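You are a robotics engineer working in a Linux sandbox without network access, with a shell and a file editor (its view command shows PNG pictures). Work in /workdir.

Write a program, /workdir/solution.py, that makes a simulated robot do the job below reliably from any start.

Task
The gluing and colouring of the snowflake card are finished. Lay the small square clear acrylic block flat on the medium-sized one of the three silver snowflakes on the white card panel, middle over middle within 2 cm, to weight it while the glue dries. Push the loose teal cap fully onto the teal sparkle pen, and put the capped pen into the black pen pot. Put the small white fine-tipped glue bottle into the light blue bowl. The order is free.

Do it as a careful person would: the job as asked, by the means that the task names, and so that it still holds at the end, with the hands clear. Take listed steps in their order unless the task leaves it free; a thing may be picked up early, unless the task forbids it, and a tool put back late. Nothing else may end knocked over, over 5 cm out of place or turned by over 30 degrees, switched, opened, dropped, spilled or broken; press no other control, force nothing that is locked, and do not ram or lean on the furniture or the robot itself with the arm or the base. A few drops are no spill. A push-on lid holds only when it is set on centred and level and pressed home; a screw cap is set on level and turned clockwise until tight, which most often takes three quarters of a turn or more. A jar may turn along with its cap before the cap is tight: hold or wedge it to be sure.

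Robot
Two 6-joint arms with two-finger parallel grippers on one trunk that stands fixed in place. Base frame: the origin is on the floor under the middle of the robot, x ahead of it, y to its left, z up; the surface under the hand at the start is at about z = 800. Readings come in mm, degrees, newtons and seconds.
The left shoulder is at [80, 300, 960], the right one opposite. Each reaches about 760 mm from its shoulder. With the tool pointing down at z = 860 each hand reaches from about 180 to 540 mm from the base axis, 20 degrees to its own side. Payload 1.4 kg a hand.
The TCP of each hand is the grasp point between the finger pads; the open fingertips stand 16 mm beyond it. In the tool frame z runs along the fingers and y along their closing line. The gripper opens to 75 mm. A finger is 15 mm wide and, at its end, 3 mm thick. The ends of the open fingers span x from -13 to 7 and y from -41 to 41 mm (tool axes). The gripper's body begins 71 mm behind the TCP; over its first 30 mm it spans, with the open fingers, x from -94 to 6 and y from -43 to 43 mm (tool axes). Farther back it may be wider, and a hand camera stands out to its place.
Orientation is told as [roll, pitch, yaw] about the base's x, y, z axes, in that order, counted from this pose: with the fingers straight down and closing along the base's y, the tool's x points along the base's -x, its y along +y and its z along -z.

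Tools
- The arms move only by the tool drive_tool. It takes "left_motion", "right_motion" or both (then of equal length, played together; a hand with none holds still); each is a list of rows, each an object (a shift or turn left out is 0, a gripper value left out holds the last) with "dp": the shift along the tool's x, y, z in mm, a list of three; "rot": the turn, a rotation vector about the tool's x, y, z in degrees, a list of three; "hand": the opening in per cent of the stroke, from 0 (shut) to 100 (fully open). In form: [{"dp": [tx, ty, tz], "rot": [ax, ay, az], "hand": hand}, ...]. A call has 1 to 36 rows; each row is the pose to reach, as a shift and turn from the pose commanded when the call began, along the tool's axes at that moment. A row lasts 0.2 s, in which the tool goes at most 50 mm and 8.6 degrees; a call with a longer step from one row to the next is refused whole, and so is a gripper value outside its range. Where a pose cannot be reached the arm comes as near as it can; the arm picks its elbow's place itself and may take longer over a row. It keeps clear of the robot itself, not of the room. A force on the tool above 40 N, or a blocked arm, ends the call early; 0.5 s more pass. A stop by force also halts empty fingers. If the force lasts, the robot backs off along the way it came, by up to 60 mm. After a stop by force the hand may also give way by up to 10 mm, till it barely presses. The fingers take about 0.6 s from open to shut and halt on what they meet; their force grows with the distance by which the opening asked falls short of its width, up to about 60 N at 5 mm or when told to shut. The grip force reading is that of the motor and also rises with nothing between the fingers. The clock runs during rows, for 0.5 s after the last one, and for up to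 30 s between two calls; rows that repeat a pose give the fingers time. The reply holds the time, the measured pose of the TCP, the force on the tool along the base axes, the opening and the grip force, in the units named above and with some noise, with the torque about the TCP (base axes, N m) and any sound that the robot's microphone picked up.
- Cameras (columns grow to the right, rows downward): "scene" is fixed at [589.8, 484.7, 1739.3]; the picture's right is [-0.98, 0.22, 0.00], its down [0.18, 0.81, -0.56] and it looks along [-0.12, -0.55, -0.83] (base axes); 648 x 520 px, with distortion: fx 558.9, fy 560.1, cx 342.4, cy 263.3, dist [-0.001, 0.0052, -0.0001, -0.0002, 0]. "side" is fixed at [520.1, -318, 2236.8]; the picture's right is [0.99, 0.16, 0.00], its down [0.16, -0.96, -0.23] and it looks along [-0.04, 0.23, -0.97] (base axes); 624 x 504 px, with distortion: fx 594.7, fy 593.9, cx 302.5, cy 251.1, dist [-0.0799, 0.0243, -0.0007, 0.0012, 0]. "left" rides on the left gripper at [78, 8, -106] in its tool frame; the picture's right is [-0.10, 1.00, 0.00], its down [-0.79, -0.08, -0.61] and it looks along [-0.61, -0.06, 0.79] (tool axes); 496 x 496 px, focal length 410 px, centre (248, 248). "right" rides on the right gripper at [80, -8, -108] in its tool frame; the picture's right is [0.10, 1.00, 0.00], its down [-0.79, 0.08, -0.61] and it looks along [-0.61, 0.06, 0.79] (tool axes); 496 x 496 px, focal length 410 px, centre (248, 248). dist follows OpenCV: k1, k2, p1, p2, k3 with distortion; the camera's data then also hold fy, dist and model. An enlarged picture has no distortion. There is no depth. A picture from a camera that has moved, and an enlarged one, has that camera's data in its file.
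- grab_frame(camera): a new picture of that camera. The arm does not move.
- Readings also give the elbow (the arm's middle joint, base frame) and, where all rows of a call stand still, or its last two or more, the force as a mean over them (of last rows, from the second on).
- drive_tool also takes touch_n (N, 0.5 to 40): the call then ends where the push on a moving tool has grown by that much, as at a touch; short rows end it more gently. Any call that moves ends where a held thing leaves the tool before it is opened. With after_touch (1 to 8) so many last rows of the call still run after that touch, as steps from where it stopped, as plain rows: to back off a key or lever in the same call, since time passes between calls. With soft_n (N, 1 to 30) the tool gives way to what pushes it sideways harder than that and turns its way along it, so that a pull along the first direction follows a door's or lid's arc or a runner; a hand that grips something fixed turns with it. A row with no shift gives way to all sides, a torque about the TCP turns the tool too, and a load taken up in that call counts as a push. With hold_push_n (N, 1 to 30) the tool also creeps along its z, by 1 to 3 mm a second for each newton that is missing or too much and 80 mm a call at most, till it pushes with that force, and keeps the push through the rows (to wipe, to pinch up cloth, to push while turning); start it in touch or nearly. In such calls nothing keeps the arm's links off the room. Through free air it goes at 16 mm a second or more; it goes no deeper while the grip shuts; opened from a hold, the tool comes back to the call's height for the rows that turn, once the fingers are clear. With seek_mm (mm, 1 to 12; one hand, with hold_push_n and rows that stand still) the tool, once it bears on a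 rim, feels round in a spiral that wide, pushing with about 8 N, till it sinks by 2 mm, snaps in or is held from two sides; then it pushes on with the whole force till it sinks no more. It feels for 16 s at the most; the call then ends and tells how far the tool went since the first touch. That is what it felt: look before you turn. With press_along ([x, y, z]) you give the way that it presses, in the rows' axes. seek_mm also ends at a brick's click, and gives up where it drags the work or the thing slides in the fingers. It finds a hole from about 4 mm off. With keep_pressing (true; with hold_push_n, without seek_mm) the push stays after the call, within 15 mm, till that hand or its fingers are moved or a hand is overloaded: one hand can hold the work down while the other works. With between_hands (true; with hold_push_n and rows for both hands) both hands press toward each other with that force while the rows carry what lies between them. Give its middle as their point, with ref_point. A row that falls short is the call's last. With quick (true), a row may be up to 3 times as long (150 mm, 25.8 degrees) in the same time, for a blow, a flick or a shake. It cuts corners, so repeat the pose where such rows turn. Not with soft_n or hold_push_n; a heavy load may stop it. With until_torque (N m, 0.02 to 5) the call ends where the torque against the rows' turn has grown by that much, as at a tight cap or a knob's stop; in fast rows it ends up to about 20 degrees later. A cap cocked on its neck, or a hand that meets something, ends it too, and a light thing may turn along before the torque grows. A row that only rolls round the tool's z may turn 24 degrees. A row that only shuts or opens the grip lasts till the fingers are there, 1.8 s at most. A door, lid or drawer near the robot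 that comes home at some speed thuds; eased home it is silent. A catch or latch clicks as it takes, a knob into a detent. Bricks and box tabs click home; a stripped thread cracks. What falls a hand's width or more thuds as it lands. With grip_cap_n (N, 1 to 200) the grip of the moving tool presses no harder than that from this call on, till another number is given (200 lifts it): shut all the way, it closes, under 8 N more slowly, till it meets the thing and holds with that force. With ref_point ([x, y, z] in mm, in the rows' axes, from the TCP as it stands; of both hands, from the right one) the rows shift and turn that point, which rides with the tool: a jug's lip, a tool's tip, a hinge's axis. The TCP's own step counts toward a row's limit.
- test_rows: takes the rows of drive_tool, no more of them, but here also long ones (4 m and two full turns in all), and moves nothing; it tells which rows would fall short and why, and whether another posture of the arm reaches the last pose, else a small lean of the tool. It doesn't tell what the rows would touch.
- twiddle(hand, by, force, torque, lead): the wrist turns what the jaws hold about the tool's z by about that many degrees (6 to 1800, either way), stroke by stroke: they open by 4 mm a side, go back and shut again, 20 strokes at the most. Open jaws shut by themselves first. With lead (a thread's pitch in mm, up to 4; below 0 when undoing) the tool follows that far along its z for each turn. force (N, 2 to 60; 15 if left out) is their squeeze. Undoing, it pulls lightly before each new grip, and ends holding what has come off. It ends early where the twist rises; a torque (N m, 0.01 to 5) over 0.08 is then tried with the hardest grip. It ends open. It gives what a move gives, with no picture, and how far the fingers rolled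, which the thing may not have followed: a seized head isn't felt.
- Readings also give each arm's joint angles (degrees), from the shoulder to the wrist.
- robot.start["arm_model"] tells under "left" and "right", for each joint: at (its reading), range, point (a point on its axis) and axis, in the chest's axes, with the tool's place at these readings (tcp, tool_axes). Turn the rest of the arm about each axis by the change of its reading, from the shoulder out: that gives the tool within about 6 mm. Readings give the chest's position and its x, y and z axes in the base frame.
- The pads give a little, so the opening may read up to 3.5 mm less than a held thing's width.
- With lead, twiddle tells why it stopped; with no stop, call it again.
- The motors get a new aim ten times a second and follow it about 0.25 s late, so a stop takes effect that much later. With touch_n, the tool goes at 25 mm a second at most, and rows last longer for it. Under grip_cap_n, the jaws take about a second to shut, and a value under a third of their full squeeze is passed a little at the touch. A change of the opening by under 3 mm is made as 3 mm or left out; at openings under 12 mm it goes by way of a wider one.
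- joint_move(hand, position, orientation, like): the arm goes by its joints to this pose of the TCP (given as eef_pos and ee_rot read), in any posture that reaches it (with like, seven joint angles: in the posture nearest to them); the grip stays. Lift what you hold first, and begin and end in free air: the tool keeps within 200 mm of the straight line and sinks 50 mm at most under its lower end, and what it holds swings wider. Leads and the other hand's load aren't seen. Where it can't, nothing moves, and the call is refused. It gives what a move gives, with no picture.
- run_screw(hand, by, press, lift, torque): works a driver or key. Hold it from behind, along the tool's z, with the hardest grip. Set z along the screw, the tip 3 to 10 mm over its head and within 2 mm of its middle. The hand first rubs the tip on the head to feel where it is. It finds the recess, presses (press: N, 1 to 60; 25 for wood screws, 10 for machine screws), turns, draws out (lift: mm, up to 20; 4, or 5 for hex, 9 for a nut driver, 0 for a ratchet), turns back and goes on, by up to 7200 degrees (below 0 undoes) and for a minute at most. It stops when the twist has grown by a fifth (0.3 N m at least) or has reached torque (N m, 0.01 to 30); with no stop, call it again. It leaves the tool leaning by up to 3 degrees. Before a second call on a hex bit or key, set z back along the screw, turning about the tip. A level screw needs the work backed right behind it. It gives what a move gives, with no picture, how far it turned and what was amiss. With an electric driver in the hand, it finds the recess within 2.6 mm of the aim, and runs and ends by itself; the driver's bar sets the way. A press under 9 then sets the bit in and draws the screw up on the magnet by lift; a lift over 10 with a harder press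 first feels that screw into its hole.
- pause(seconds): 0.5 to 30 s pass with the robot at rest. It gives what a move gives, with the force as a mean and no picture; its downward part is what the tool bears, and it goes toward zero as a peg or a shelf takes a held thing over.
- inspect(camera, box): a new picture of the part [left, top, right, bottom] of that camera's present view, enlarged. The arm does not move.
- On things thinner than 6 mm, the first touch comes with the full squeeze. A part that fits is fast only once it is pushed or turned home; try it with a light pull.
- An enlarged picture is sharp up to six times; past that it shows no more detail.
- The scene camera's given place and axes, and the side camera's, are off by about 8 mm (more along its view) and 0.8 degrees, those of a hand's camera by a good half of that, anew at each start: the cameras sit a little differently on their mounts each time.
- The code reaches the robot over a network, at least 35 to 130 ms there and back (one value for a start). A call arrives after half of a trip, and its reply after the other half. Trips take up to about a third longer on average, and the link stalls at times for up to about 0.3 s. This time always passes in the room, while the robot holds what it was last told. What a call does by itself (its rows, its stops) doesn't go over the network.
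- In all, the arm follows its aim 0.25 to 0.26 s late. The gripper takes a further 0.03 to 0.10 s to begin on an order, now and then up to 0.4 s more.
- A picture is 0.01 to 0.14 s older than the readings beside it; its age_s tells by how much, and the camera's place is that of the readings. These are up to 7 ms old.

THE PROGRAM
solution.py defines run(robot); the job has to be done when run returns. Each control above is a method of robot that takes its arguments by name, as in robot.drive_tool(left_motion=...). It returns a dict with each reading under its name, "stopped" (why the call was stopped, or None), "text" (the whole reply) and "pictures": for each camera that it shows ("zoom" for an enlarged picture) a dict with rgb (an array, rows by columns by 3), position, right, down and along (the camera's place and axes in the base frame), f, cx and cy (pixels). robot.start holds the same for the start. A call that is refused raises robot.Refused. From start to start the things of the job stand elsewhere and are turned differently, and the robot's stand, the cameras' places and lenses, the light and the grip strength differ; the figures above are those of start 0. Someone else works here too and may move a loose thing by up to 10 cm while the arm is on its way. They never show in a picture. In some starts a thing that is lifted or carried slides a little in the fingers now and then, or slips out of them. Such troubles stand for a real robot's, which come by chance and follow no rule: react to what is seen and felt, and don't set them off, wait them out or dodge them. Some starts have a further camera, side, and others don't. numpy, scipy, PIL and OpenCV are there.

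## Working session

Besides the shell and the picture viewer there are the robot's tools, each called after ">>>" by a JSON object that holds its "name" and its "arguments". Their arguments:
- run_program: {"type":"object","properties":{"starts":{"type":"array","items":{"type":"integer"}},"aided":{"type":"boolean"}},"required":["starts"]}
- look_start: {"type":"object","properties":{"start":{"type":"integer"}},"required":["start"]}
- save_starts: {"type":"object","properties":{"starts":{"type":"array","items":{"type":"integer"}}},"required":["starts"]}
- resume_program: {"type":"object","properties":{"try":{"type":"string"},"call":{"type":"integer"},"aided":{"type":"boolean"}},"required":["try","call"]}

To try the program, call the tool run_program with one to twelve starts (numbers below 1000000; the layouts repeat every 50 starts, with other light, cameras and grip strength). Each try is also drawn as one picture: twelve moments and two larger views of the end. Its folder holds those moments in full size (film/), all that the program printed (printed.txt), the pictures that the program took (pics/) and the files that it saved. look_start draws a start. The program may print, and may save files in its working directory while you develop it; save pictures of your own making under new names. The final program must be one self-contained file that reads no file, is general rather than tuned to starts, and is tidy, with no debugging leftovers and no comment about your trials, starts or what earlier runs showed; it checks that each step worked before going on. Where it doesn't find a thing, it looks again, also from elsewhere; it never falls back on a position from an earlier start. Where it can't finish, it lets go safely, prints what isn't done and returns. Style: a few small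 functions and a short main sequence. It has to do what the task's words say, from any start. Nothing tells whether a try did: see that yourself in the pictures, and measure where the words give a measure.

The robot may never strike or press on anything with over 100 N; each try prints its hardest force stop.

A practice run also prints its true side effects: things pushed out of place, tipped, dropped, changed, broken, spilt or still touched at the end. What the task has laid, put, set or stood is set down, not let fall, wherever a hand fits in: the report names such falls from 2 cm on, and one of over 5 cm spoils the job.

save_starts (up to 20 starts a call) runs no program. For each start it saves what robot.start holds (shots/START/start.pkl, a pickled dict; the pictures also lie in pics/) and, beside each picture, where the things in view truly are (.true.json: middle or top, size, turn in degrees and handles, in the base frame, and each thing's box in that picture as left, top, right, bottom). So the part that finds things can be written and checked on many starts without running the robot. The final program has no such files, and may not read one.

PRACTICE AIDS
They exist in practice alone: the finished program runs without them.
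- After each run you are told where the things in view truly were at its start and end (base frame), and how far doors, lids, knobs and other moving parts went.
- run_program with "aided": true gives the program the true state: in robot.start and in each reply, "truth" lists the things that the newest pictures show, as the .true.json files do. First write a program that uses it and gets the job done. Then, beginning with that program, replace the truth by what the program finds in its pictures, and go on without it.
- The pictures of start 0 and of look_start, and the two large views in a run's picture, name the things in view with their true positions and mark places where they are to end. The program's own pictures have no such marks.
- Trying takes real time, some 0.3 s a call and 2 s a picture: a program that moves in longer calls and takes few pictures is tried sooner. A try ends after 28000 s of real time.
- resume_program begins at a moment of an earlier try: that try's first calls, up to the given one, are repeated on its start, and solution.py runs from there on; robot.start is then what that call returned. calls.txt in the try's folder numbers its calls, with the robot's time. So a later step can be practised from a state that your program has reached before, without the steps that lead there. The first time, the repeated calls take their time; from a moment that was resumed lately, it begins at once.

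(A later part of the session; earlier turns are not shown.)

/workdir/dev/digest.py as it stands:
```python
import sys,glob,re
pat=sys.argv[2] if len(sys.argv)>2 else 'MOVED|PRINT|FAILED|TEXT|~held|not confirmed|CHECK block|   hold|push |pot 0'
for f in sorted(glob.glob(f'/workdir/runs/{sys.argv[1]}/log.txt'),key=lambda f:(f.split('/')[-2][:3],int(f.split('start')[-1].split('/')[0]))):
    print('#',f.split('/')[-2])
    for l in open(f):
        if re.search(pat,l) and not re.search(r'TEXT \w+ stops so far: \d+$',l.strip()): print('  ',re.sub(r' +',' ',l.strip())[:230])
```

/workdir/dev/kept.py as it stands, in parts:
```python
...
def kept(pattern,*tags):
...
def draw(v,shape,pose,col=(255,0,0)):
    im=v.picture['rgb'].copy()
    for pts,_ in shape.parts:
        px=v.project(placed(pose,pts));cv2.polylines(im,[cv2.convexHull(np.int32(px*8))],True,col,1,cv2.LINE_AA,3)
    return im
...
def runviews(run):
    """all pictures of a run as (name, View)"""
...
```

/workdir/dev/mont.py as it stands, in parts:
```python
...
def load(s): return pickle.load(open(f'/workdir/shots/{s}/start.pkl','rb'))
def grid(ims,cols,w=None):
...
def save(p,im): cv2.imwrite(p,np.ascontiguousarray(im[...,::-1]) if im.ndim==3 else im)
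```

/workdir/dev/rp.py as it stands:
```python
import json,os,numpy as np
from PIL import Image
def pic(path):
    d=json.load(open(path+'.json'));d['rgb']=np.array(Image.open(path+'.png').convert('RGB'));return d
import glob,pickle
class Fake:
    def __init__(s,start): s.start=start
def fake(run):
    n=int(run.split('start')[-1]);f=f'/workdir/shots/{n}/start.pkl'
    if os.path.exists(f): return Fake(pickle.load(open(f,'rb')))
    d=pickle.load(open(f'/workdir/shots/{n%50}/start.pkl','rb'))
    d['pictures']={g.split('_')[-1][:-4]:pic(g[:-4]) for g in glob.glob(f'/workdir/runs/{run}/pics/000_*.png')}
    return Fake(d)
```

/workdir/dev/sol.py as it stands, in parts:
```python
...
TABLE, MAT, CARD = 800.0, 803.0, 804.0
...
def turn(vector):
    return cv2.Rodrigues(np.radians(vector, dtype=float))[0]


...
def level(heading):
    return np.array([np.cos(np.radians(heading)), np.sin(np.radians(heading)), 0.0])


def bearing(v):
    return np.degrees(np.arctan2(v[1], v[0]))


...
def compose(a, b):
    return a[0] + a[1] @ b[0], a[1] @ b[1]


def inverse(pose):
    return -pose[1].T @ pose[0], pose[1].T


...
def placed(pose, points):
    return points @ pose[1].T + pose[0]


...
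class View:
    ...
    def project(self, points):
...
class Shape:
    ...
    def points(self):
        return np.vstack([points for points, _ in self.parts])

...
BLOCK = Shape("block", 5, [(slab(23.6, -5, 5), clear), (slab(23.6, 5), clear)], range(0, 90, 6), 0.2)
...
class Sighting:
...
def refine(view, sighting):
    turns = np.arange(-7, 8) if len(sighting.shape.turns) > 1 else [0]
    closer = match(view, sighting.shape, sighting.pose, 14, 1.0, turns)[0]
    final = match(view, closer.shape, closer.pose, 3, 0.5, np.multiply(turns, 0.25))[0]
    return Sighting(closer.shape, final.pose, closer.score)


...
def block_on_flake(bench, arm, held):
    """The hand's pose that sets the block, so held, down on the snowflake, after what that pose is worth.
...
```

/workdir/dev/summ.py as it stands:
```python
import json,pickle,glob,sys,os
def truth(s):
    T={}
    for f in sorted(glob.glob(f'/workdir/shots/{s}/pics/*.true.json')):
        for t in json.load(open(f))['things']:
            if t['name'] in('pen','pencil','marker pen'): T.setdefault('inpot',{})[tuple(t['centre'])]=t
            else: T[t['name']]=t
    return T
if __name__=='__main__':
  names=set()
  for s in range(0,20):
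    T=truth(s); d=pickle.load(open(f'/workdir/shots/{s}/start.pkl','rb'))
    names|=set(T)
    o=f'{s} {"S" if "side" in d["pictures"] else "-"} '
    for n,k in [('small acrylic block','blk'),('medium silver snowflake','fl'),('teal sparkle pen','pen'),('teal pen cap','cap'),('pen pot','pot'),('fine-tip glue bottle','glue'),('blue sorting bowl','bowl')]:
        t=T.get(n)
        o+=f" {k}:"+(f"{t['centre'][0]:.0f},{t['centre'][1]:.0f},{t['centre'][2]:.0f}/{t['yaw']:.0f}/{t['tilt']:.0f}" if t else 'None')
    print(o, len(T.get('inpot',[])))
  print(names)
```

```bash
cd /workdir; python3 dev/digest.py '058_*' 'MOVED|PRINT|CRASH|TEXT|~held|CHECK block' | grep -v "joint 4 at its end" | grep -v "PRINT Done"; grep -n -A70 "put_pen_in_pot" runs/058_start111/log.txt | cut -c1-180 | grep -v "flake \["
```

```text
# 058_start107
   CHECK block 0.38 seen [-6.8 1.7 5. ] true [-7. 2. 5.]
# 058_start108
   ~MOVED small acrylic block [530. -54. 805.] -> [472. -99. 805.] yaw -126.0 tilt 0 between 41s and 49s
   CHECK block 0.55 seen [-2.4 -0. 5. ] true [-3. 1. 5.]
# 058_start109
   CHECK block 0.43 seen [2.9 3.1 5. ] true [3. 3. 5.]
# 058_start110
   234s PRINT Setback: the pen had to be moved first.
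   429s PRINT Setback: the left hand misses the block.
   ~MOVED small acrylic block [565. -58. 805.] -> [552. 19. 805.] yaw 145.0 tilt 0 between 419s and 442s
   CHECK block 0.33 seen [ 0.8 -5.2 5. ] true [-3. 2. 5.]
# 058_start111
   251s PRINT Setback: the pen had to be moved first.
   449s PRINT Setback: the left hand misses the block.
   ~MOVED small acrylic block [492. 82. 805.] -> [435. 45. 805.] yaw -119.0 tilt 0 between 438s and 461s
   ~held small acrylic block left off in tool by [ 6.1 -2.4 -5.8] left 490.1
   514s PRINT Setback: the block is not seen at rest in the middle of the snowflake.
   547s PRINT Setback: the right hand misses the block.
   589s PRINT Setback: the right hand misses the block.
   633s PRINT Setback: the right hand misses the block.
   675s PRINT Setback: the right hand misses the block.
   691s PRINT Not done: the block is not on the snowflake.
# 058_start113
   CHECK block 0.42 seen [-3.1 1.3 5. ] true [-4. 1. 5.]
# 058_start114
   CHECK block 0.48 seen [4.5 1.4 5. ] true [4. 1. 5.]
# 058_start115
   ~held small acrylic block left off in tool by [30.5 -0.6 18.5] scene 407.8
   TEXT left stopped in row 1 (left hand): the held thing left the tool; the commanded pose is now the measured one
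   410s PRINT Setback: left hand: stopped in row 1 (left hand): the held thing left the tool; the commanded pose is now the measured one.
   ~held small acrylic block left off in tool by [ 1.3 0.4 -1.4] left 447.4
   CHECK block 0.33 seen [-3.8 2.2 5. ] true [-4. 2. 5.]
# 058_start117
   ~MOVED small acrylic block [503. 108. 805.] -> [486. 18. 805.] yaw -70.0 tilt 0 between 215s and 225s
   CHECK block 0.6 seen [2.3 0.4 5. ] true [2. 0. 5.]
# 058_start118
   CHECK block 0.51 seen [ 2.5 -1.6 5. ] true [ 3. -2. 5.]
# 058_start119
   ~held teal sparkle pen left off in tool by [ 3.8 1.3 -7.2] left 353.4
   CHECK block 0.55 seen [ 0.5 -0.5 5. ] true [ 0. -2. 5.]
# 058_start129
   CHECK block 0.56 seen [-1.1 0. 5. ] true [-1. 0. 5.]
73:== put_pen_in_pot 428s [-11. -26. 107.  66.  83. -12.] [-17. -32. 109.  62.  78. -12.]
75-428s inspect scene block@[500.   80.7 805. ]/63:0.44 -> block@[500.   80.7 805. ]/63:0.45 cpu0.2
76-428s best_grasp block@[500.   80.7 805. ]/63:0.45 -> left h270 p42 a-20 cpu0.1
77-  confirm block 0.42 [-0.9 -0.6  0. ]
78-  grip left 0.0 45.4 [473.4  91.7 815. ] [-2.4, 1.2, 3.1]
79-449s PRINT Setback: the left hand misses the block.
80-   ~MOVED small acrylic block [492.  82. 805.] -> [435.  45. 805.] yaw -119.0 tilt 0 between 438s and 461s
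82-461s inspect scene block@[441.2  45.2 805. ]/61:0.36 -> block@[442.5  44.4 805. ]/61:0.42 cpu0.2
83-461s inspect scene block@[659.9 -40.  809. ]/-0:0.28 ->  cpu0.2
84-461s inspect scene block@[787.9 258.5 809. ]/0:0.27 ->  cpu0.2
85-461s best_grasp block@[442.5  44.4 805. ]/61:0.42 -> left h270 p42 a-20 cpu0.1
86-  confirm block 0.44 [-1.1 -4.   0. ]
87-  grip left 47.1 28.3 [417.4  53.1 817.2] [-1.0, -0.2, 2.0]
88-484s lift block@[442.5  44.4 805. ]/61:0.42 left h270 p42 a-20 -> left cpu0.4
90-   ~held small acrylic block left off in tool by [ 6.1 -2.4 -5.8] left 490.1
91-CHECK slid False 0.56 (array([ 6.1, -2.4, -5.8]), 10)
93-  blockfit [-17.3   3.8   5. ] 0.1
94-  blockfit [-17.9   4.    5. ] 0.5
95-  blockfit [-17.9   4.    5. ] 0.5
96-514s PRINT Setback: the block is not seen at rest in the middle of the snowflake.
98-  blockfit [-17.9   4.    5. ] 0.15
99-518s inspect scene block@[713.5 106.5 809. ]/73:0.50 ->  cpu0.1
100-518s inspect scene block@[659.9 -40.  809. ]/0:0.28 ->  cpu0.2
101-518s inspect scene block@[ 647.9 -106.5  809. ]/-2:0.26 -> block@[ 647.6 -106.   809. ]/-0:0.24 cpu0.1
102-518s inspect scene block@[787.9 258.5 809. ]/0:0.25 ->  cpu0.1
103-518s best_grasp block@[ 647.6 -106.   809. ]/-0:0.24 ->  cpu0.1
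104-518s best_grasp block@[ 647.6 -106.   809. ]/-0:0.24 -> right h0 p50 a0.0 cpu5.5
105-  confirm block 0.3 [-7.   3.5  0. ]
106-  grip right 0.0 11.0 [ 634.8 -103.4  821.6] [0.8, 0.6, 0.3]
107-547s PRINT Setback: the right hand misses the block.
109-560s inspect scene block@[659.9 -40.  809. ]/0:0.27 ->  cpu0.2
110-560s inspect scene block@[ 647.9 -106.5  809. ]/-2:0.26 -> block@[ 647.6 -106.   809. ]/-0:0.24 cpu0.2
111-560s inspect scene block@[787.9 258.5 809. ]/0:0.23 ->  cpu0.1
112-560s best_grasp block@[ 647.6 -106.   809. ]/-0:0.24 ->  cpu0.1
113-560s best_grasp block@[ 647.6 -106.   809. ]/-0:0.24 -> right h0 p50 a0.0 cpu5.7
114-  confirm block 0.28 [-5.   3.5  0. ]
115-  grip right 0.0 11.4 [ 636.9 -103.7  820. ] [-2.0, -0.7, 1.8]
116-589s PRINT Setback: the right hand misses the block.
118-605s inspect scene block@[660.1 -40.6 809. ]/90:0.28 ->  cpu0.1
119-605s inspect scene block@[ 647.9 -106.5  809. ]/-0:0.26 -> block@[ 647.9 -106.5  809. ]/-0:0.25 cpu0.1
120-605s inspect scene block@[660.5 106.3 809. ]/90:0.24 ->  cpu0.1
121-605s best_grasp block@[ 647.9 -106.5  809. ]/-0:0.25 ->  cpu0.1
122-605s best_grasp block@[ 647.9 -106.5  809. ]/-0:0.25 -> right h0 p50 a0.0 cpu5.2
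123-  confirm block 0.29 [-6.5  3.5  0. ]
124-  grip right 0.0 15.6 [ 635.2 -103.4  820.2] [-0.2, 0.5, 2.1]
125-633s PRINT Setback: the right hand misses the block.
127-646s inspect scene block@[659.9 -41.  809. ]/-0:0.31 ->  cpu0.1
128-646s inspect scene block@[ 647.9 -106.5  809. ]/-0:0.26 -> block@[ 647.9 -106.5  809. ]/-0:0.26 cpu0.1
129-646s inspect scene block@[660.5 106.3 809. ]/90:0.22 ->  cpu0.1
130-646s best_grasp block@[ 647.9 -106.5  809. ]/-0:0.26 ->  cpu0.1
131-646s best_grasp block@[ 647.9 -106.5  809. ]/-0:0.26 -> right h0 p50 a0.0 cpu5.4
132-  confirm block 0.26 [0. 0. 0.]
133-  grip right 0.0 0.0 [ 640.5 -106.8  820.4] [2.6, 1.7, 0.0]
134-675s PRINT Setback: the right hand misses the block.
135-691s PRINT Not done: the block is not on the snowflake.
```

```bash
cd /workdir && sed -n 1,72p runs/058_start111/log.txt | cut -c1-200; grep "flake \[" runs/058_start111/log.txt; cat runs/058_start111/pics/000_scene.json; python3 -c "
import pickle,numpy as np
np.set_printoptions(precision=1,suppress=True,linewidth=200)
s=pickle.load(open('runs/058_start111/state.pkl','rb'));print(s['errors'],s['flake'])"
```

```text
  TEXT left left hand out of reach, approached as far as the arm can: row 3 (row 3: joint 4 at its end (1 is at the shoulder); short by 31.0 mm and 0.0 degrees)
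16s inspect scene pen pot@[419. 320. 898.]/0:0.54 -> pen pot@[419.  319.5 898. ]/0:0.54 cpu0.2
156s inspect scene pen pot@[419.  319.5 898. ]/0:0.54 -> pen pot@[430.  323.5 898. ]/0:0.53 cpu0.2
156s inspect scene bowl@[ 457.9 -241.   841. ]/0:0.77 -> bowl@[ 457.4 -241.5  841. ]/0:0.76 cpu0.1
156s inspect scene pen@[499.9 200.5 805.5]/90:0.46 -> pen@[499.9 200.5 805.5]/90:0.48 cpu0.5
156s inspect scene glue bottle@[576.4 -19.  812. ]/-0:0.33 -> glue bottle@[575.9 -19.  812. ]/-1:0.32 cpu0.3
156s inspect scene block@[500.5  80.5 805. ]/63:0.37 -> block@[500.   80.7 805. ]/63:0.44 cpu0.1
156s inspect scene block@[ 647.9 -106.5  809. ]/-2:0.26 -> block@[ 647.6 -106.   809. ]/0:0.26 cpu0.1
156s inspect scene block@[787.9 258.5 809. ]/0:0.24 ->  cpu0.1
156s inspect scene cap@[565.9 230.5 820. ]/0:0.50 -> cap@[565.4 230.5 820. ]/0:0.53 cpu0.0
156s inspect scene cap@[558.6 241.8 805.3]/122:0.48 -> cap@[558.9 241.3 805.3]/123:0.55 cpu0.1
156s inspect scene cap@[567.4 227.5 820. ]/0:0.30 -> cap@[565.4 230.5 820. ]/0:0.53 cpu0.0
== get_ready 156s [-11. -26. 107.  66.  82. -12.] [-15. -31. 108.  62.  80. -11.]
  pen pot 0.53 [6.  0.5] 0
  bowl 0.76 [2.4 0.5] 0
  pen 0.48 [4.9 1.5] 90
  glue bottle 0.32 [0.9 1. ] -1
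  block 0.44 [ 8.  -1.3] 63
  cap 0.53 [5.4 0.5] 0
  fixed ('scene', array([-0.1, -0.4, -6.5, -0.2,  0.5, -0. ])) ('side', array([ 1.3, -6.2,  4.6, -0.1, -0. , -0.1]))
CHECK glue scene False 0.01 bowl 0.76
CHECK glue side False 0.02 bowl 0.76
156s inspect scene bowl@[ 457.4 -241.5  841. ]/0:0.76 -> bowl@[ 457.4 -241.   841. ]/0:0.78 cpu0.1
156s inspect scene glue bottle@[575.9 -19.  812. ]/-1:0.32 -> glue bottle@[575.9 -19.  812. ]/-0:0.32 cpu0.3
156s best_grasp glue bottle@[575.9 -19.  812. ]/-0:0.32 -> right h0 p55 a0 cpu0.1
  confirm glue bottle 0.4 [-2. -1.  0.]
  grip right 23.6 14.5 [568.5 -20.7 817.9] [1.8, 1.2, 2.1]
188s lift glue bottle@[575.9 -19.  812. ]/-0:0.32 right h0 p55 a0 -> right cpu0.4
  confirm bowl 0.14 [-4.  -4.5  0. ]
  confirm bowl 0.21 [0.5 1.5 0. ]
CHECK glue right True 0.54 bowl 0.21
== put_glue_in_bowl 201s [-11. -26. 107.  66.  82. -12.] [ -5.  10. 124.  12.  51. -42.]
206s inspect scene bowl@[ 457.4 -241.   841. ]/0:0.78 -> bowl@[ 457.4 -240.   841. ]/0:0.66 cpu0.1
CHECK glue scene True 0.15 bowl 0.66
206s inspect scene bowl@[ 457.4 -240.   841. ]/0:0.66 -> bowl@[ 457.4 -240.   841. ]/0:0.65 cpu0.1
CHECK glue side True 0.46 bowl 0.65
206s inspect scene pen@[499.9 200.5 805.5]/90:0.48 -> pen@[499.9 200.5 805.5]/90:0.48 cpu0.5
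206s best_grasp pen@[499.9 200.5 805.5]/90:0.48 ->  cpu0.1
206s best_grasp pen@[499.9 200.5 805.5]/90:0.48 -> left h330 p60 a0.0 cpu2.6
  confirm pen 0.55 [-2.5 -0.5  0. ]
  grip left 10.5 31.2 [493.8 195.8 817.2] [-0.4, -0.3, 0.5]
228s lift pen@[499.9 200.5 805.5]/90:0.48 left h330 p60 a0.0 -> left cpu1.0
251s inspect scene pen@[454.7  -0.9 805.5]/0:1.00 -> pen@[455.6   0.4 805.5]/-10:0.61 cpu0.5
251s inspect scene pen@[455.9   0.4 805.5]/-10:0.52 -> pen@[455.4   0.5 805.5]/-10:0.62 cpu0.5
== set_down 251s [-11. -27. 107.  66.  82. -12.] [-16. -32. 109.  61.  79. -11.]
251s PRINT Setback: the pen had to be moved first.
260s inspect scene pen@[455.4   0.5 805.5]/-10:0.62 -> pen@[455.4   0.5 805.5]/-10:0.61 cpu0.5
260s best_grasp pen@[455.4   0.5 805.5]/-10:0.61 -> left h0 p70 a10 cpu0.1
  confirm pen 0.56 [-0.2 -4.   0. ]
  grip left 10.5 31.3 [469.8 -11.  819.1] [0.3, -0.8, 0.9]
281s lift pen@[455.4   0.5 805.5]/-10:0.61 left h0 p70 a10 -> left cpu0.4
  grip right 10.5 59.0 [ 434.   -30.  1034.5] [3.4, 1.6, 0.5]
== pass_pen 319s [-11. -27. 107.  66.  82. -12.] [ 15.   3.  74.  62. 100.  12.]
319s inspect scene cap@[565.4 230.5 820. ]/0:0.53 -> cap@[565.4 230.5 820. ]/0:0.54 cpu0.0
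319s best_grasp cap@[565.4 230.5 820. ]/0:0.54 -> left h40 p56 a0 cpu0.4
  confirm cap 0.61 [-2.   1.5  0. ]
  grip left 12.7 34.9 [557.9 229.  837.2] [-7.9, 0.9, 0.1]
339s lift cap@[565.4 230.5 820. ]/0:0.54 left h40 p56 a0 -> left cpu0.6
  creep 17 69/1.7 68/3.2 64/1.1 61/0.7 56/0.4 51/3.8 49/0.7 45/1.3 40/0.9 36/0.8 32/0.5 27/1.0 22/1.2 18/1.3 14/0.7 10/0.8 5/0.6 ang [5.1 0.6]
  capfit 0.62/0.63:1 0.65/0.60:0 0.63/0.62:0 0.54/0.62:0 0.60:0 0.59:0 0.58:0 0.58:0 0.59:0 0.60:0 0.61:0 0.59:0 0.62:0
  push 10.0 ['stopped', 'text', 'time', 'chest position', 'chest axes', 'truth', 'pictures', 'arm_model', 'heard']
== cap_pen 391s [ 3. 45. 61. 64. 25. 57.] [-17. -32. 110.  62.  78. -11.]
399s inspect scene pen pot@[430.  323.5 898. ]/0:0.53 -> pen pot@[430.  323.5 898. ]/0:0.54 cpu0.2
  teal scene 1
  teal side 3
   hold pen [0.48, 0.48] [-0.6  1.6 -1.6  0.  -1.1 -4.3]
   hold pen [0.49, 0.46] [ 0.2  0.2 -0.5  0.  -0.2 -0.1]
  pot 5 est butt [ -1.9 -10.8 137. ] true butt [ -1.  -13.  138.6] mid [ -1. -13. 208.]
  pot 13 est butt [-0.3 -4.3  8.1] true butt [ 1.2 -9.2  9.6] mid [ 0. -8. 79.]
  potmiss 3/-1 1/-1 3/-7 1/1 0/0 1/0 0/-0 1/0 1/-0 1/1 0/5 0/0
428s inspect scene pen pot@[430.  323.5 898. ]/0:0.54 -> pen pot@[430.  323.5 898. ]/0:0.46 cpu0.2
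  teal scene 465
  flake [0. 0. 0.] 0.118
  flake [0. 0. 0.] 0.12
  flake [0. 1. 0.] 0.113
  flake [0. 2. 0.] 0.079
  flake [0. 2. 0.] 0.077
  flake [0. 2. 0.] 0.077
  flake [0. 2. 0.] 0.08
  flake [0. 1. 0.] 0.078
{"position": [941.7, -372.0, 1606.2], "right": [0.6372, 0.7707, 0.0], "down": [0.5314, -0.4394, -0.7243], "along": [-0.5582, 0.4615, -0.6895], "f": 568.7, "cx": 342.4, "cy": 263.3, "fy": 569.9, "dist": [-0.001, 0.0052, -0.0001, -0.0002, 0], "model": "radial", "age_s": 0.097}[array([  0. ,  -0.3,   0.1,  -7.9,  -0.5,   3.8,   0. ,  -0. ,  -0.2,  -0.3,  -0.4,   0.2,   0.1,   0.1,   0. ,   0.6,  -4.2,   2.5,   0.1,  -0.1,   0. , -30.1,   7. ,   3.8]), array([-0.5,  0.2,  0.2, -0.8, -0.4, -1.3,  0.2,  0. ,  0.1, -0.1, -0.6,  0.5,  0.1, -0. ,  0.2, -2.2,  2.9,  8.6, -0.1, -0.1, -0.1, -0.7,  2.7,  4.6])] [731.4 102.5 804. ]
```

```bash
cd /workdir && cat > /tmp/t2.py <<'EOF'
import sys;sys.path.insert(0,'/workdir/dev')
from kept import *
import itertools
R=[];ims=[]
for run,tag,vs,T,holding,pose,held in itertools.chain(kept('04[5-7]_*','blockhold'),kept('05[0178]_*','blockhold')):
    if len(vs)<2 or 'small acrylic block' not in T: continue
    st=pickle.load(open(f'/workdir/runs/{run}/state.pkl','rb'))
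    off=(st['flake']-T['medium silver snowflake']['centre'])*[1,1,0]
    now,then=vs
    at=compose(then.pose,compose(inverse(now.pose),holding))
    h=level(bearing(pose[1][:,2]))
    err=(np.array(T['small acrylic block']['centre'])+off-holding[0])
    fit=refine(then,Sighting(BLOCK,at))
    hh=level(bearing(compose(then.pose,compose(inverse(now.pose),pose))[1][:,2]))
    d=fit.pose[0]-at[0]
    R.append((err@h,d@hh,d@np.cross(Z,hh),fit.score))
    print(run,'true err along %.1f side %.1f z %.1f | fit along %.1f side %.1f score %.2f'%(err@h,err@np.cross(Z,h),err[2],d@hh,d@np.cross(Z,hh),fit.score),'z',at[0][2].round(1))
    if 'start111' in run or len(ims)<5: ims.append(draw(then,BLOCK,fit.pose))
R=np.array(R);print(R.mean(0),R.std(0),(R[:,0]-R[:,1]).mean(),(R[:,0]-R[:,1]).std())
save(grid(ims[:6],3),'/workdir/v/k49.png')
EOF
cat dev/mont.py; timeout 500 python3 /tmp/t2.py | awk '{print}' | cut -c1-130 | tail -100
```

```text
import pickle,sys,numpy as np,cv2
def load(s): return pickle.load(open(f'/workdir/shots/{s}/start.pkl','rb'))
def grid(ims,cols,w=None):
    H=max(i.shape[0] for i in ims);W=max(i.shape[1] for i in ims)
    rows=(len(ims)+cols-1)//cols
    G=np.zeros((H*rows,W*cols,3),np.uint8)
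    for k,i in enumerate(ims):
        if i.ndim==2: i=np.dstack([i]*3)
        G[k//cols*H:k//cols*H+i.shape[0],k%cols*W:k%cols*W+i.shape[1]]=i
    if w: G=cv2.resize(G,(w,int(G.shape[0]*w/G.shape[1])),interpolation=cv2.INTER_AREA)
    return G
def save(p,im): cv2.imwrite(p,np.ascontiguousarray(im[...,::-1]) if im.ndim==3 else im)
045_start56 true err along -1.3 side -2.6 z -0.5 | fit along 2.5 side 0.5 score 0.45 z 805.1
045_start57 true err along -2.7 side -2.7 z 0.5 | fit along 9.0 side 0.5 score 0.49 z 805.1
045_start58 true err along -1.5 side 0.9 z 1.4 | fit along 1.5 side -0.4 score 0.62 z 804.9
045_start59 true err along 0.8 side 1.3 z 0.4 | fit along 2.5 side -0.0 score 0.40 z 804.6
045_start60 true err along 0.1 side -1.5 z -1.1 | fit along 3.1 side 0.9 score 0.56 z 804.9
045_start61 true err along -0.2 side -1.7 z -0.6 | fit along -3.0 side 0.5 score 0.45 z 805.0
045_start62 true err along -2.1 side -0.9 z -0.2 | fit along 2.0 side -0.0 score 0.49 z 806.3
045_start63 true err along 1.0 side -1.7 z 1.0 | fit along 2.5 side -0.5 score 0.54 z 804.8
045_start64 true err along 0.4 side 1.1 z 0.3 | fit along -0.5 side -1.0 score 0.44 z 805.2
045_start65 true err along -0.4 side -2.6 z -0.4 | fit along -4.9 side 1.2 score 0.44 z 805.8
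045_start66 true err along 0.4 side -0.2 z -0.3 | fit along -3.5 side -1.0 score 0.44 z 805.3
045_start67 true err along 3.4 side -1.7 z -0.3 | fit along -0.0 side 1.5 score 0.45 z 804.6
046_start64 true err along 1.7 side 0.8 z 0.8 | fit along 1.0 side -0.5 score 0.46 z 805.2
046_start68 true err along 1.0 side -1.3 z 0.6 | fit along 1.5 side 0.5 score 0.59 z 804.5
046_start69 true err along -1.6 side -2.3 z -0.6 | fit along 1.5 side -0.0 score 0.61 z 805.0
046_start70 true err along 1.4 side -0.9 z -1.2 | fit along 2.5 side 0.5 score 0.53 z 805.0
046_start71 true err along 0.5 side -2.0 z -0.9 | fit along 1.5 side 0.0 score 0.53 z 805.2
046_start72 true err along 0.9 side -2.2 z 0.6 | fit along 0.0 side 0.0 score 0.38 z 805.1
046_start72 true err along -0.6 side -3.0 z 1.8 | fit along 2.0 side 0.0 score 0.43 z 805.0
046_start73 true err along 2.1 side -2.5 z -0.3 | fit along 0.5 side 0.5 score 0.57 z 804.5
046_start74 true err along 0.6 side -3.5 z -0.3 | fit along -4.4 side 1.9 score 0.24 z 805.1
046_start75 true err along 0.1 side -3.2 z 2.2 | fit along -5.0 side 1.0 score 0.41 z 804.7
046_start76 true err along 1.1 side -3.1 z -0.0 | fit along 4.0 side -0.5 score 0.60 z 804.9
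046_start77 true err along -0.1 side 0.3 z 0.6 | fit along -5.0 side 1.0 score 0.36 z 804.9
046_start78 true err along 4.3 side -4.2 z -1.2 | fit along 4.0 side -0.1 score 0.33 z 805.2
047_start122 true err along -1.6 side -1.6 z 0.0 | fit along 0.5 side 0.0 score 0.51 z 805.4
047_start79 true err along 2.4 side -2.8 z 0.1 | fit along -2.0 side 1.0 score 0.50 z 804.9
047_start80 true err along 0.1 side 0.8 z 0.9 | fit along 1.0 side -0.5 score 0.51 z 805.1
047_start81 true err along 2.3 side -1.5 z -1.0 | fit along -0.0 side 0.5 score 0.42 z 805.7
047_start82 true err along -4.3 side -1.5 z 1.6 | fit along 6.0 side 2.5 score 0.30 z 804.7
047_start83 true err along -3.0 side -0.1 z 0.3 | fit along 1.0 side 0.5 score 0.47 z 805.0
047_start84 true err along 2.2 side -1.1 z -1.0 | fit along 5.5 side 0.0 score 0.49 z 805.2
047_start85 true err along 1.7 side -2.1 z -0.1 | fit along -3.0 side 0.5 score 0.49 z 805.2
047_start86 true err along -0.6 side -2.3 z -12.8 | fit along -1.4 side 0.6 score 0.40 z 805.7
047_start86 true err along -3.9 side -0.8 z -0.3 | fit along 2.5 side 1.0 score 0.61 z 804.8
047_start87 true err along -0.8 side 0.5 z 0.1 | fit along 2.0 side -0.5 score 0.59 z 805.1
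047_start88 true err along -0.6 side -1.9 z -1.2 | fit along -2.5 side 0.5 score 0.46 z 805.6
047_start89 true err along 0.1 side -1.8 z -0.9 | fit along 1.5 side -0.5 score 0.35 z 805.4
050_start101 true err along 1.9 side -1.3 z 0.0 | fit along 3.5 side 0.5 score 0.59 z 804.8
050_start105 true err along -1.9 side -3.4 z -0.3 | fit along 0.5 side 0.0 score 0.54 z 805.5
050_start112 true err along 0.8 side -2.3 z 2.8 | fit along 6.0 side -0.0 score 0.53 z 804.7
050_start118 true err along 2.0 side -0.9 z -0.9 | fit along 1.0 side 0.5 score 0.47 z 804.7
050_start127 true err along 1.8 side -0.9 z 1.0 | fit along 4.5 side -1.0 score 0.36 z 805.2
050_start130 true err along -0.7 side 1.2 z 0.6 | fit along 0.5 side 0.0 score 0.49 z 805.1
050_start33 true err along -1.7 side -1.0 z 0.8 | fit along 4.0 side 0.9 score 0.43 z 804.7
050_start34 true err along 0.1 side -0.2 z -0.5 | fit along 2.5 side -0.5 score 0.48 z 805.0
050_start77 true err along 0.5 side 0.2 z 0.9 | fit along -7.5 side 1.5 score 0.37 z 805.2
050_start83 true err along -3.6 side -2.0 z 0.5 | fit along 3.5 side -0.5 score 0.46 z 804.6
050_start84 true err along -0.6 side -1.3 z -0.2 | fit along 2.5 side 0.0 score 0.45 z 805.1
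050_start89 true err along 0.7 side -1.2 z -2.0 | fit along 1.0 side -0.0 score 0.41 z 805.5
051_start105 true err along -0.9 side -2.2 z 0.1 | fit along 2.0 side 0.5 score 0.52 z 805.1
051_start116 true err along -0.8 side -0.0 z -0.3 | fit along -0.5 side -2.5 score 0.37 z 805.3
051_start127 true err along 0.1 side -1.7 z -0.0 | fit along -0.0 side 2.0 score 0.40 z 805.4
051_start129 true err along 0.2 side -3.0 z 1.5 | fit along -1.4 side 1.0 score 0.44 z 805.1
051_start129 true err along 17.3 side -4.3 z -0.5 | fit along -9.5 side 1.0 score 0.46 z 808.7
051_start133 true err along -0.4 side -1.3 z 1.0 | fit along -0.0 side 1.0 score 0.52 z 805.1
051_start134 true err along -3.3 side -1.4 z 1.4 | fit along 2.5 side -1.0 score 0.48 z 805.2
051_start137 true err along 1.4 side 1.6 z 0.3 | fit along 1.0 side -0.5 score 0.57 z 805.1
051_start34 true err along -0.6 side -0.4 z 0.2 | fit along 1.5 side -0.0 score 0.46 z 804.8
051_start77 true err along -8.9 side 0.5 z 2.0 | fit along 2.0 side 0.5 score 0.57 z 804.9
051_start79 true err along 3.8 side -2.0 z 1.0 | fit along 3.4 side 1.5 score 0.41 z 804.8
051_start84 true err along 0.5 side -0.4 z -0.5 | fit along 3.0 side 0.5 score 0.46 z 805.1
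051_start87 true err along 0.7 side 0.9 z -0.9 | fit along -4.4 side -0.0 score 0.30 z 806.3
057_start100 true err along -0.8 side -2.2 z 0.4 | fit along 2.0 side 1.0 score 0.49 z 805.1
057_start101 true err along -1.9 side -2.5 z 0.5 | fit along -2.0 side 0.0 score 0.45 z 805.3
057_start102 true err along -3.8 side 1.7 z 1.0 | fit along 1.5 side -1.5 score 0.55 z 804.9
057_start103 true err along -1.5 side -2.4 z -0.2 | fit along -11.9 side -0.3 score 0.43 z 807.1
057_start104 true err along -1.8 side -0.7 z 0.6 | fit along 1.0 side -0.5 score 0.57 z 805.3
057_start105 true err along -0.8 side -1.8 z -0.8 | fit along 2.0 side -0.0 score 0.49 z 805.0
057_start106 true err along 1.3 side -2.1 z -0.1 | fit along 1.0 side 0.5 score 0.52 z 804.9
057_start129 true err along 4.1 side -4.1 z 1.4 | fit along -0.0 side 1.5 score 0.55 z 804.9
057_start133 true err along -0.8 side -2.0 z 0.1 | fit along 1.5 side 0.0 score 0.50 z 804.8
057_start34 true err along -1.7 side 0.3 z -0.1 | fit along 1.5 side 0.0 score 0.47 z 805.0
057_start79 true err along 2.8 side -2.6 z 0.7 | fit along 1.0 side -1.0 score 0.53 z 804.6
057_start87 true err along 1.2 side 0.4 z -0.1 | fit along 2.0 side -2.1 score 0.45 z 805.2
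058_start107 true err along -2.2 side -2.1 z -1.0 | fit along 2.5 side -0.6 score 0.46 z 804.3
058_start108 true err along -4.4 side 0.7 z 1.1 | fit along 1.0 side 0.5 score 0.50 z 804.7
058_start109 true err along 1.8 side 1.5 z -0.2 | fit along 2.5 side -0.5 score 0.43 z 804.9
058_start110 true err along 1.8 side -1.7 z -1.7 | fit along 1.5 side 1.5 score 0.52 z 804.7
058_start111 true err along -3.8 side -1.7 z -2.2 | fit along -1.0 side 1.5 score 0.40 z 805.1
058_start113 true err along -4.0 side -2.0 z 0.1 | fit along 0.0 side -0.5 score 0.58 z 805.0
058_start114 true err along 3.0 side 1.3 z 0.3 | fit along 2.5 side -0.5 score 0.53 z 804.8
058_start115 true err along -1.5 side -1.7 z 0.3 | fit along 1.0 side -0.0 score 0.62 z 804.6
058_start117 true err along 0.6 side 0.5 z 1.4 | fit along -1.5 side -1.5 score 0.54 z 805.1
058_start118 true err along 3.8 side -1.4 z -0.4 | fit along 2.0 side 0.5 score 0.50 z 805.1
058_start119 true err along 0.1 side -2.5 z -0.6 | fit along -1.0 side 0.0 score 0.58 z 805.1
058_start129 true err along 3.0 side -3.0 z 0.7 | fit along 2.5 side 0.5 score 0.53 z 804.4
[0.1 0.7 0.2 0.5] [2.9 3.2 0.9 0.1] -0.6099503889994233 4.758743106791831Traceback (most recent call last):
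  File "/tmp/t2.py", line 20, in <module>
    save(grid(ims[:6],3),'/workdir/v/k49.png')
    ~~~~^^^^^^^^^^^^^^^^^^^^^^^^^^^^^^^^^^^^^^
  File "/workdir/dev/mont.py", line 12, in save
    def save(p,im): cv2.imwrite(p,np.ascontiguousarray(im[...,::-1]) if im.ndim==3 else im)
                                                                        ^^^^^^^
AttributeError: 'str' object has no attribute 'ndim'
```

```bash
cd /workdir && cat > /tmp/t3.py <<'EOF'
import sys;sys.path.insert(0,'/workdir/dev')
from kept import *
import itertools,os
for run,tag,vs,T,holding,pose,held in itertools.chain(kept('04[5-7]_*','blockhold'),kept('05[078]_*','blockhold')):
    if T['medium silver snowflake']['centre'][0]<700: continue
    b,names,get=runviews(run)
    arm=b.left if abs(bearing(pose[1][:,2])-bearing(b.flake-[60,300,0]))<35 else b.right
    b.seen={}
    m,p=block_on_flake(b,arm,held)
    if p is None: print(run,'none');continue
    H=compose(p,held);c=placed(H,BLOCK.points())
    print(run,arm.name,'short %.0f pitch %.0f tilt %.0f low %.1f centre %.1f'%(np.linalg.norm((H[0]-b.flake)[:2]),np.degrees(np.arcsin(-p[1][2,2])),np.degrees(np.arccos(H[1][2,2])),c[:,2].min()-CARD,H[0][2]-809),'shift',arm.errors[21:])
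EOF
timeout 550 python3 /tmp/t3.py
```

```text
045_start57 left short 3 pitch 36 tilt 6 low 5.5 centre 8.0 shift [ 8.2 -3.7 -2.6]
045_start60 left short 6 pitch 36 tilt 6 low 5.5 centre 8.0 shift [-1.2 -0.3 -2.5]
045_start61 left short 12 pitch 32 tilt 10 low 14.3 centre 18.3 shift [-30.5   6.1   3.9]
045_start65 left short 3 pitch 36 tilt 6 low 5.5 centre 8.0 shift [17.6 -1.6 -2.8]
046_start74 left short 6 pitch 36 tilt 6 low 5.5 centre 8.0 shift [-2.2 -7.3 -1.1]
046_start75 left short 9 pitch 32 tilt 10 low 14.2 centre 18.3 shift [-21.6   1.3   5.7]
046_start76 left short 6 pitch 34 tilt 8 low 8.1 centre 11.3 shift [-8.4 -3.9  3.1]
046_start78 left short 0 pitch 38 tilt 4 low 5.5 centre 7.2 shift [25.5  8.7 -4.5]
047_start79 left short 3 pitch 36 tilt 6 low 5.5 centre 8.0 shift [ 0.3 -2.9 -0.2]
047_start82 left short 3 pitch 36 tilt 6 low 5.5 centre 8.1 shift [ 5.3  1.1 -1.1]
047_start83 left short 3 pitch 36 tilt 6 low 5.5 centre 7.9 shift [8.  0.7 0.7]
047_start85 left short 3 pitch 36 tilt 6 low 5.5 centre 8.0 shift [12.2 -4.3 -3.2]
047_start86 left short 6 pitch 36 tilt 6 low 5.5 centre 7.9 shift [ 5.2 -0.1  0.6]
047_start86 left short 3 pitch 36 tilt 6 low 5.5 centre 8.0 shift [ 5.2 -0.1  0.6]
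047_start87 right short 6 pitch 36 tilt 6 low 5.5 centre 8.0 shift [ 4.5  7.7 -0.4]
047_start88 left short 3 pitch 38 tilt 4 low 5.5 centre 7.2 shift [-2.1 -3.1  1.2]
050_start105 left short 0 pitch 36 tilt 6 low 5.5 centre 8.0 shift [11.3 -2.  -2.1]
050_start33 left short 3 pitch 34 tilt 8 low 6.7 centre 10.0 shift [ 8.9  1.7 -0.5]
050_start83 left short 6 pitch 36 tilt 6 low 5.5 centre 8.1 shift [ 8.3  0.4 -1.2]
057_start100 left short 3 pitch 36 tilt 6 low 5.5 centre 8.0 shift [ 9.  -3.5 -1.3]
057_start102 right short 6 pitch 36 tilt 6 low 5.5 centre 8.0 shift [ 6.8  2.  -0.1]
057_start103 left short 3 pitch 36 tilt 6 low 5.5 centre 8.1 shift [-0.5 -7.5  0.3]
057_start105 left short 3 pitch 34 tilt 8 low 5.5 centre 8.8 shift [12.7 -1.4 -1.9]
057_start129 left short 3 pitch 36 tilt 6 low 5.5 centre 8.0 shift [-1.1 -4.1  0.2]
057_start133 left short 6 pitch 36 tilt 6 low 5.5 centre 8.0 shift [9.  1.6 0.8]
057_start79 left short 3 pitch 36 tilt 6 low 5.5 centre 7.9 shift [ 0.4 -4.2 -2.5]
057_start87 right short 3 pitch 36 tilt 6 low 5.5 centre 7.9 shift [ 5.2  7.2 -0. ]
058_start107 left short 3 pitch 34 tilt 8 low 6.2 centre 9.5 shift [ 9.9 -3.1 -2.2]
058_start110 left short 3 pitch 36 tilt 6 low 5.5 centre 7.9 shift [-0.7 -0.3 -1.9]
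058_start111 left short 12 pitch 32 tilt 10 low 14.3 centre 18.3 shift [-30.1   7.    3.8]
058_start115 left short 3 pitch 36 tilt 6 low 5.5 centre 8.1 shift [15.4 -3.1 -4.2]
058_start129 left short 3 pitch 36 tilt 6 low 5.5 centre 8.0 shift [-0.7 -4.8 -0.6]
```

```bash
cd /workdir && cat > /tmp/t4.py <<'EOF'
import glob,re,collections,numpy as np
D=collections.defaultdict(list);F=collections.defaultdict(list)
for f in glob.glob('/workdir/runs/0[45]*/log.txt'):
    t=open(f).read()
    if '== get_ready' not in t: continue
    head,rest=t.split('== get_ready',1)
    fin={}
    for m in re.finditer(r'^  (pen pot|bowl|pen|glue bottle|block|cap) (0\.\d+) \[',rest[:600],re.M): D[m[1]].append((float(m[2]),f.split('/')[-2]))
    L=collections.defaultdict(list)
    for m in re.finditer(r'inspect scene ([a-z ]+)@.*-> [a-z ]+@\[(.*)\]/.*:(0\.\d+)',head): L[m[1]].append((float(m[3]),np.array(m[2].split(),float)))
    for k,v in L.items():
        best=max(v,key=lambda x:x[0])
        F[k]+=[(s,f.split('/')[-2]) for s,p in v if np.linalg.norm(p-best[1])>35]
for k,v in D.items(): print(k,len(v),'true low',sorted(v)[:6],'\n     false high',sorted(F[k])[-5:],len(F[k]))
EOF
python3 /tmp/t4.py; cat > /tmp/t5.py <<'EOF'
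import sys;sys.path.insert(0,'/workdir/dev')
from kept import *
b,names,get=runviews('058_start111')
zs=[n for n in names if 'zoom' in n]
ims=[]
pose=(np.array([713.5,106.5,809]),turn(Z*73))
for n in zs:
    v=get(n)
    if int(n[:3])>390 and np.linalg.norm(v.project(pose[0])-[320,255])<60 and v.picture['f']>2000 and len(ims)<3:
        s=refine(v,Sighting(BLOCK,pose));print(n,s.score);ims.append(v.picture['rgb'])
print([n for n in zs][-75:-55])
save('/workdir/v/k49.png',grid(ims,3,1500))
EOF
timeout 200 python3 /tmp/t5.py
```

```text
pen pot 92 true low [(0.28, '046_start70'), (0.28, '046_start78'), (0.4, '051_start105'), (0.4, '057_start105'), (0.41, '050_start105'), (0.42, '047_start87')] 
     false high [(0.12, '051_start137'), (0.64, '051_start137')] 2
bowl 92 true low [(0.58, '046_start73'), (0.58, '051_start105'), (0.59, '042_start23'), (0.59, '046_start76'), (0.6, '057_start104'), (0.61, '058_start108')] 
     false high [] 0
pen 92 true low [(0.4, '058_start110'), (0.43, '051_start134'), (0.44, '047_start88'), (0.47, '047_start81'), (0.47, '057_start102'), (0.48, '050_start112')] 
     false high [] 0
glue bottle 92 true low [(0.25, '047_start82'), (0.27, '043_start33'), (0.27, '045_start65'), (0.27, '050_start33'), (0.28, '045_start62'), (0.3, '043_start14')] 
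     false high [(0.21, '047_start122'), (0.22, '058_start115')] 2
block 92 true low [(0.27, '058_start119'), (0.33, '051_start134'), (0.34, '042_start32'), (0.35, '047_start88'), (0.36, '050_start33'), (0.36, '057_start100')] 
     false high [(0.27, '058_start119'), (0.28, '045_start64'), (0.28, '046_start64'), (0.29, '046_start69'), (0.33, '047_start122')] 24
cap 92 true low [(0.37, '042_start32'), (0.37, '047_start89'), (0.37, '050_start101'), (0.38, '046_start69'), (0.38, '050_start89'), (0.38, '058_start115')] 
     false high [] 0
406_zoom 0.20603116893039172
407_zoom 0.5018447105820605
409_zoom 0.5022215653918262
['311_zoom', '312_zoom', '313_zoom', '317_zoom', '322_zoom', '339_zoom', '340_zoom', '341_zoom', '342_zoom', '364_zoom', '365_zoom', '366_zoom', '367_zoom', '368_zoom', '369_zoom', '370_zoom', '371_zoom', '372_zoom', '373_zoom', '374_zoom']
```

View /workdir/v/k49.png

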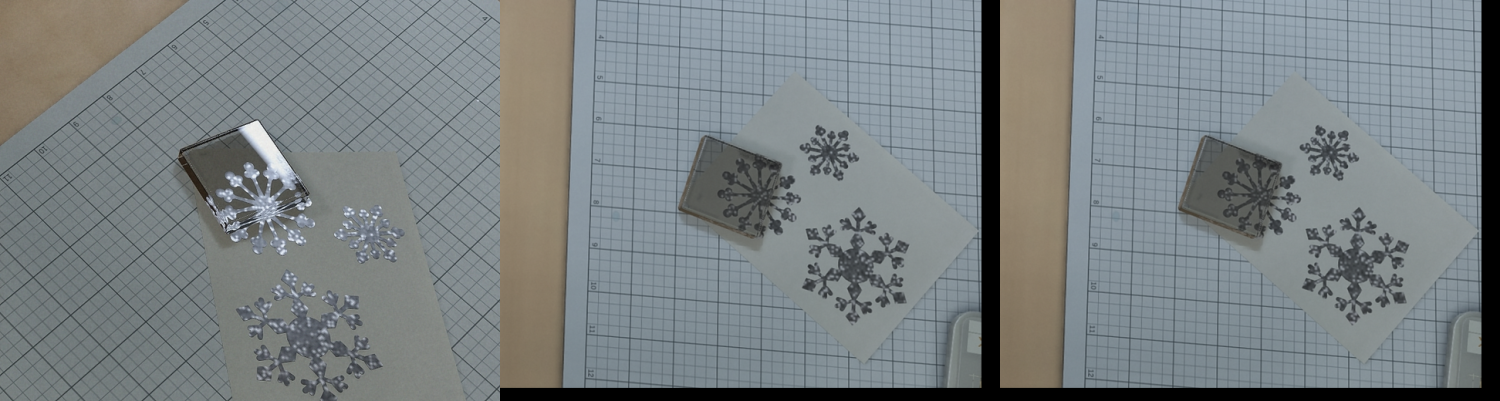

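```bash
cd /workdir && grep "block" runs/058_start119/log.txt | cut -c1-160; grep "block" runs/047_start122/log.txt | cut -c1-160 | head -8; grep -h "CHECK block" runs/0[45]*/log.txt | awk '{print $3}' | sort -n | head -12 | tr '\n' ' '; grep "glue bottle" runs/047_start82/log.txt | cut -c1-160
```

```text
135s inspect scene block@[453.4 -13.3 805. ]/68:0.26 -> block@[453.2 -13.7 805. ]/68:0.27 cpu0.2
135s inspect scene block@[ 539.8 -208.7  809. ]/-2:0.26 -> block@[ 539.3 -208.1  809. ]/-1:0.27 cpu0.1
135s inspect scene block@[453.4 -13.3 805. ]/68:0.23 -> block@[453.2 -13.7 805. ]/68:0.27 cpu0.2
  block 0.27 [ 1.2 -1.7] 68
376s inspect scene block@[453.2 -13.7 805. ]/68:0.27 -> block@[453.2 -13.7 805. ]/68:0.31 cpu0.1
376s best_grasp block@[453.2 -13.7 805. ]/68:0.31 -> left h180 p46 a0 cpu0.5
  confirm block 0.44 [-1.6 -2.6  0. ]
398s lift block@[453.2 -13.7 805. ]/68:0.31 left h180 p46 a0 -> left cpu0.3
  blockfit [ 0.5 -0.5  5. ] 0.55
  blockfit [ 0.5 -0.5  5. ] 0.55
CHECK block 0.55 seen [ 0.5 -0.5  5. ] true [ 0. -2.  5.]
== lay_block_on_flake 430s [-16. -32. 108.  62.  79. -10.] [-18. -35. 109.  60.  76. -14.]
136s inspect scene block@[400.   64.4 805. ]/5:0.48 -> block@[399.5  64.4 805. ]/6:0.50 cpu0.2
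136s inspect scene block@[693.6 484.7 805. ]/74:0.31 -> block@[692.6 484.2 805. ]/77:0.33 cpu0.2
136s inspect scene block@[555.5 112.3 809. ]/0:0.30 -> block@[555.  112.8 809. ]/0:0.26 cpu0.1
  block 0.5 [ 0.5 -0.6] 6
355s inspect scene block@[399.5  64.4 805. ]/6:0.50 -> block@[399.5  64.4 805. ]/6:0.52 cpu0.2
355s best_grasp block@[399.5  64.4 805. ]/6:0.52 -> left h0 p60 a0 cpu0.5
  confirm block 0.45 [ 0.1 -0.5  0. ]
376s PRINT Setback: the left hand misses the block.
0.3 0.31 0.33 0.33 0.34 0.38 0.38 0.38 0.38 0.39 0.4 0.42 138s inspect scene glue bottle@[ 572.7 -120.1  812. ]/-1:0.22 -> glue bottle@[ 572.2 -120.1  812. ]/-1:0.25 cpu0.3
138s inspect scene glue bottle@[759.9 170.2 816. ]/3:0.13 ->  cpu0.3
138s inspect scene glue bottle@[697.9 170.3 816. ]/178:0.13 ->  cpu0.3
  glue bottle 0.25 [-2.8 -0.1] -1
138s inspect scene glue bottle@[ 572.2 -120.1  812. ]/-1:0.25 ->  cpu0.3
138s inspect scene glue bottle@[ 572.7 -120.1  812. ]/-1:0.22 -> glue bottle@[ 572.2 -120.1  812. ]/-1:0.25 cpu0.3
138s inspect scene glue bottle@[759.9 170.2 816. ]/3:0.13 ->  cpu0.3
138s inspect scene glue bottle@[697.9 170.3 816. ]/178:0.13 ->  cpu0.3
138s best_grasp glue bottle@[ 572.2 -120.1  812. ]/-1:0.25 -> right h0 p65 a0 cpu0.1
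  confirm glue bottle 0.44 [-2.  0.  0.]
182s lift glue bottle@[ 572.2 -120.1  812. ]/-1:0.25 right h0 p65 a0 -> right cpu0.4
```

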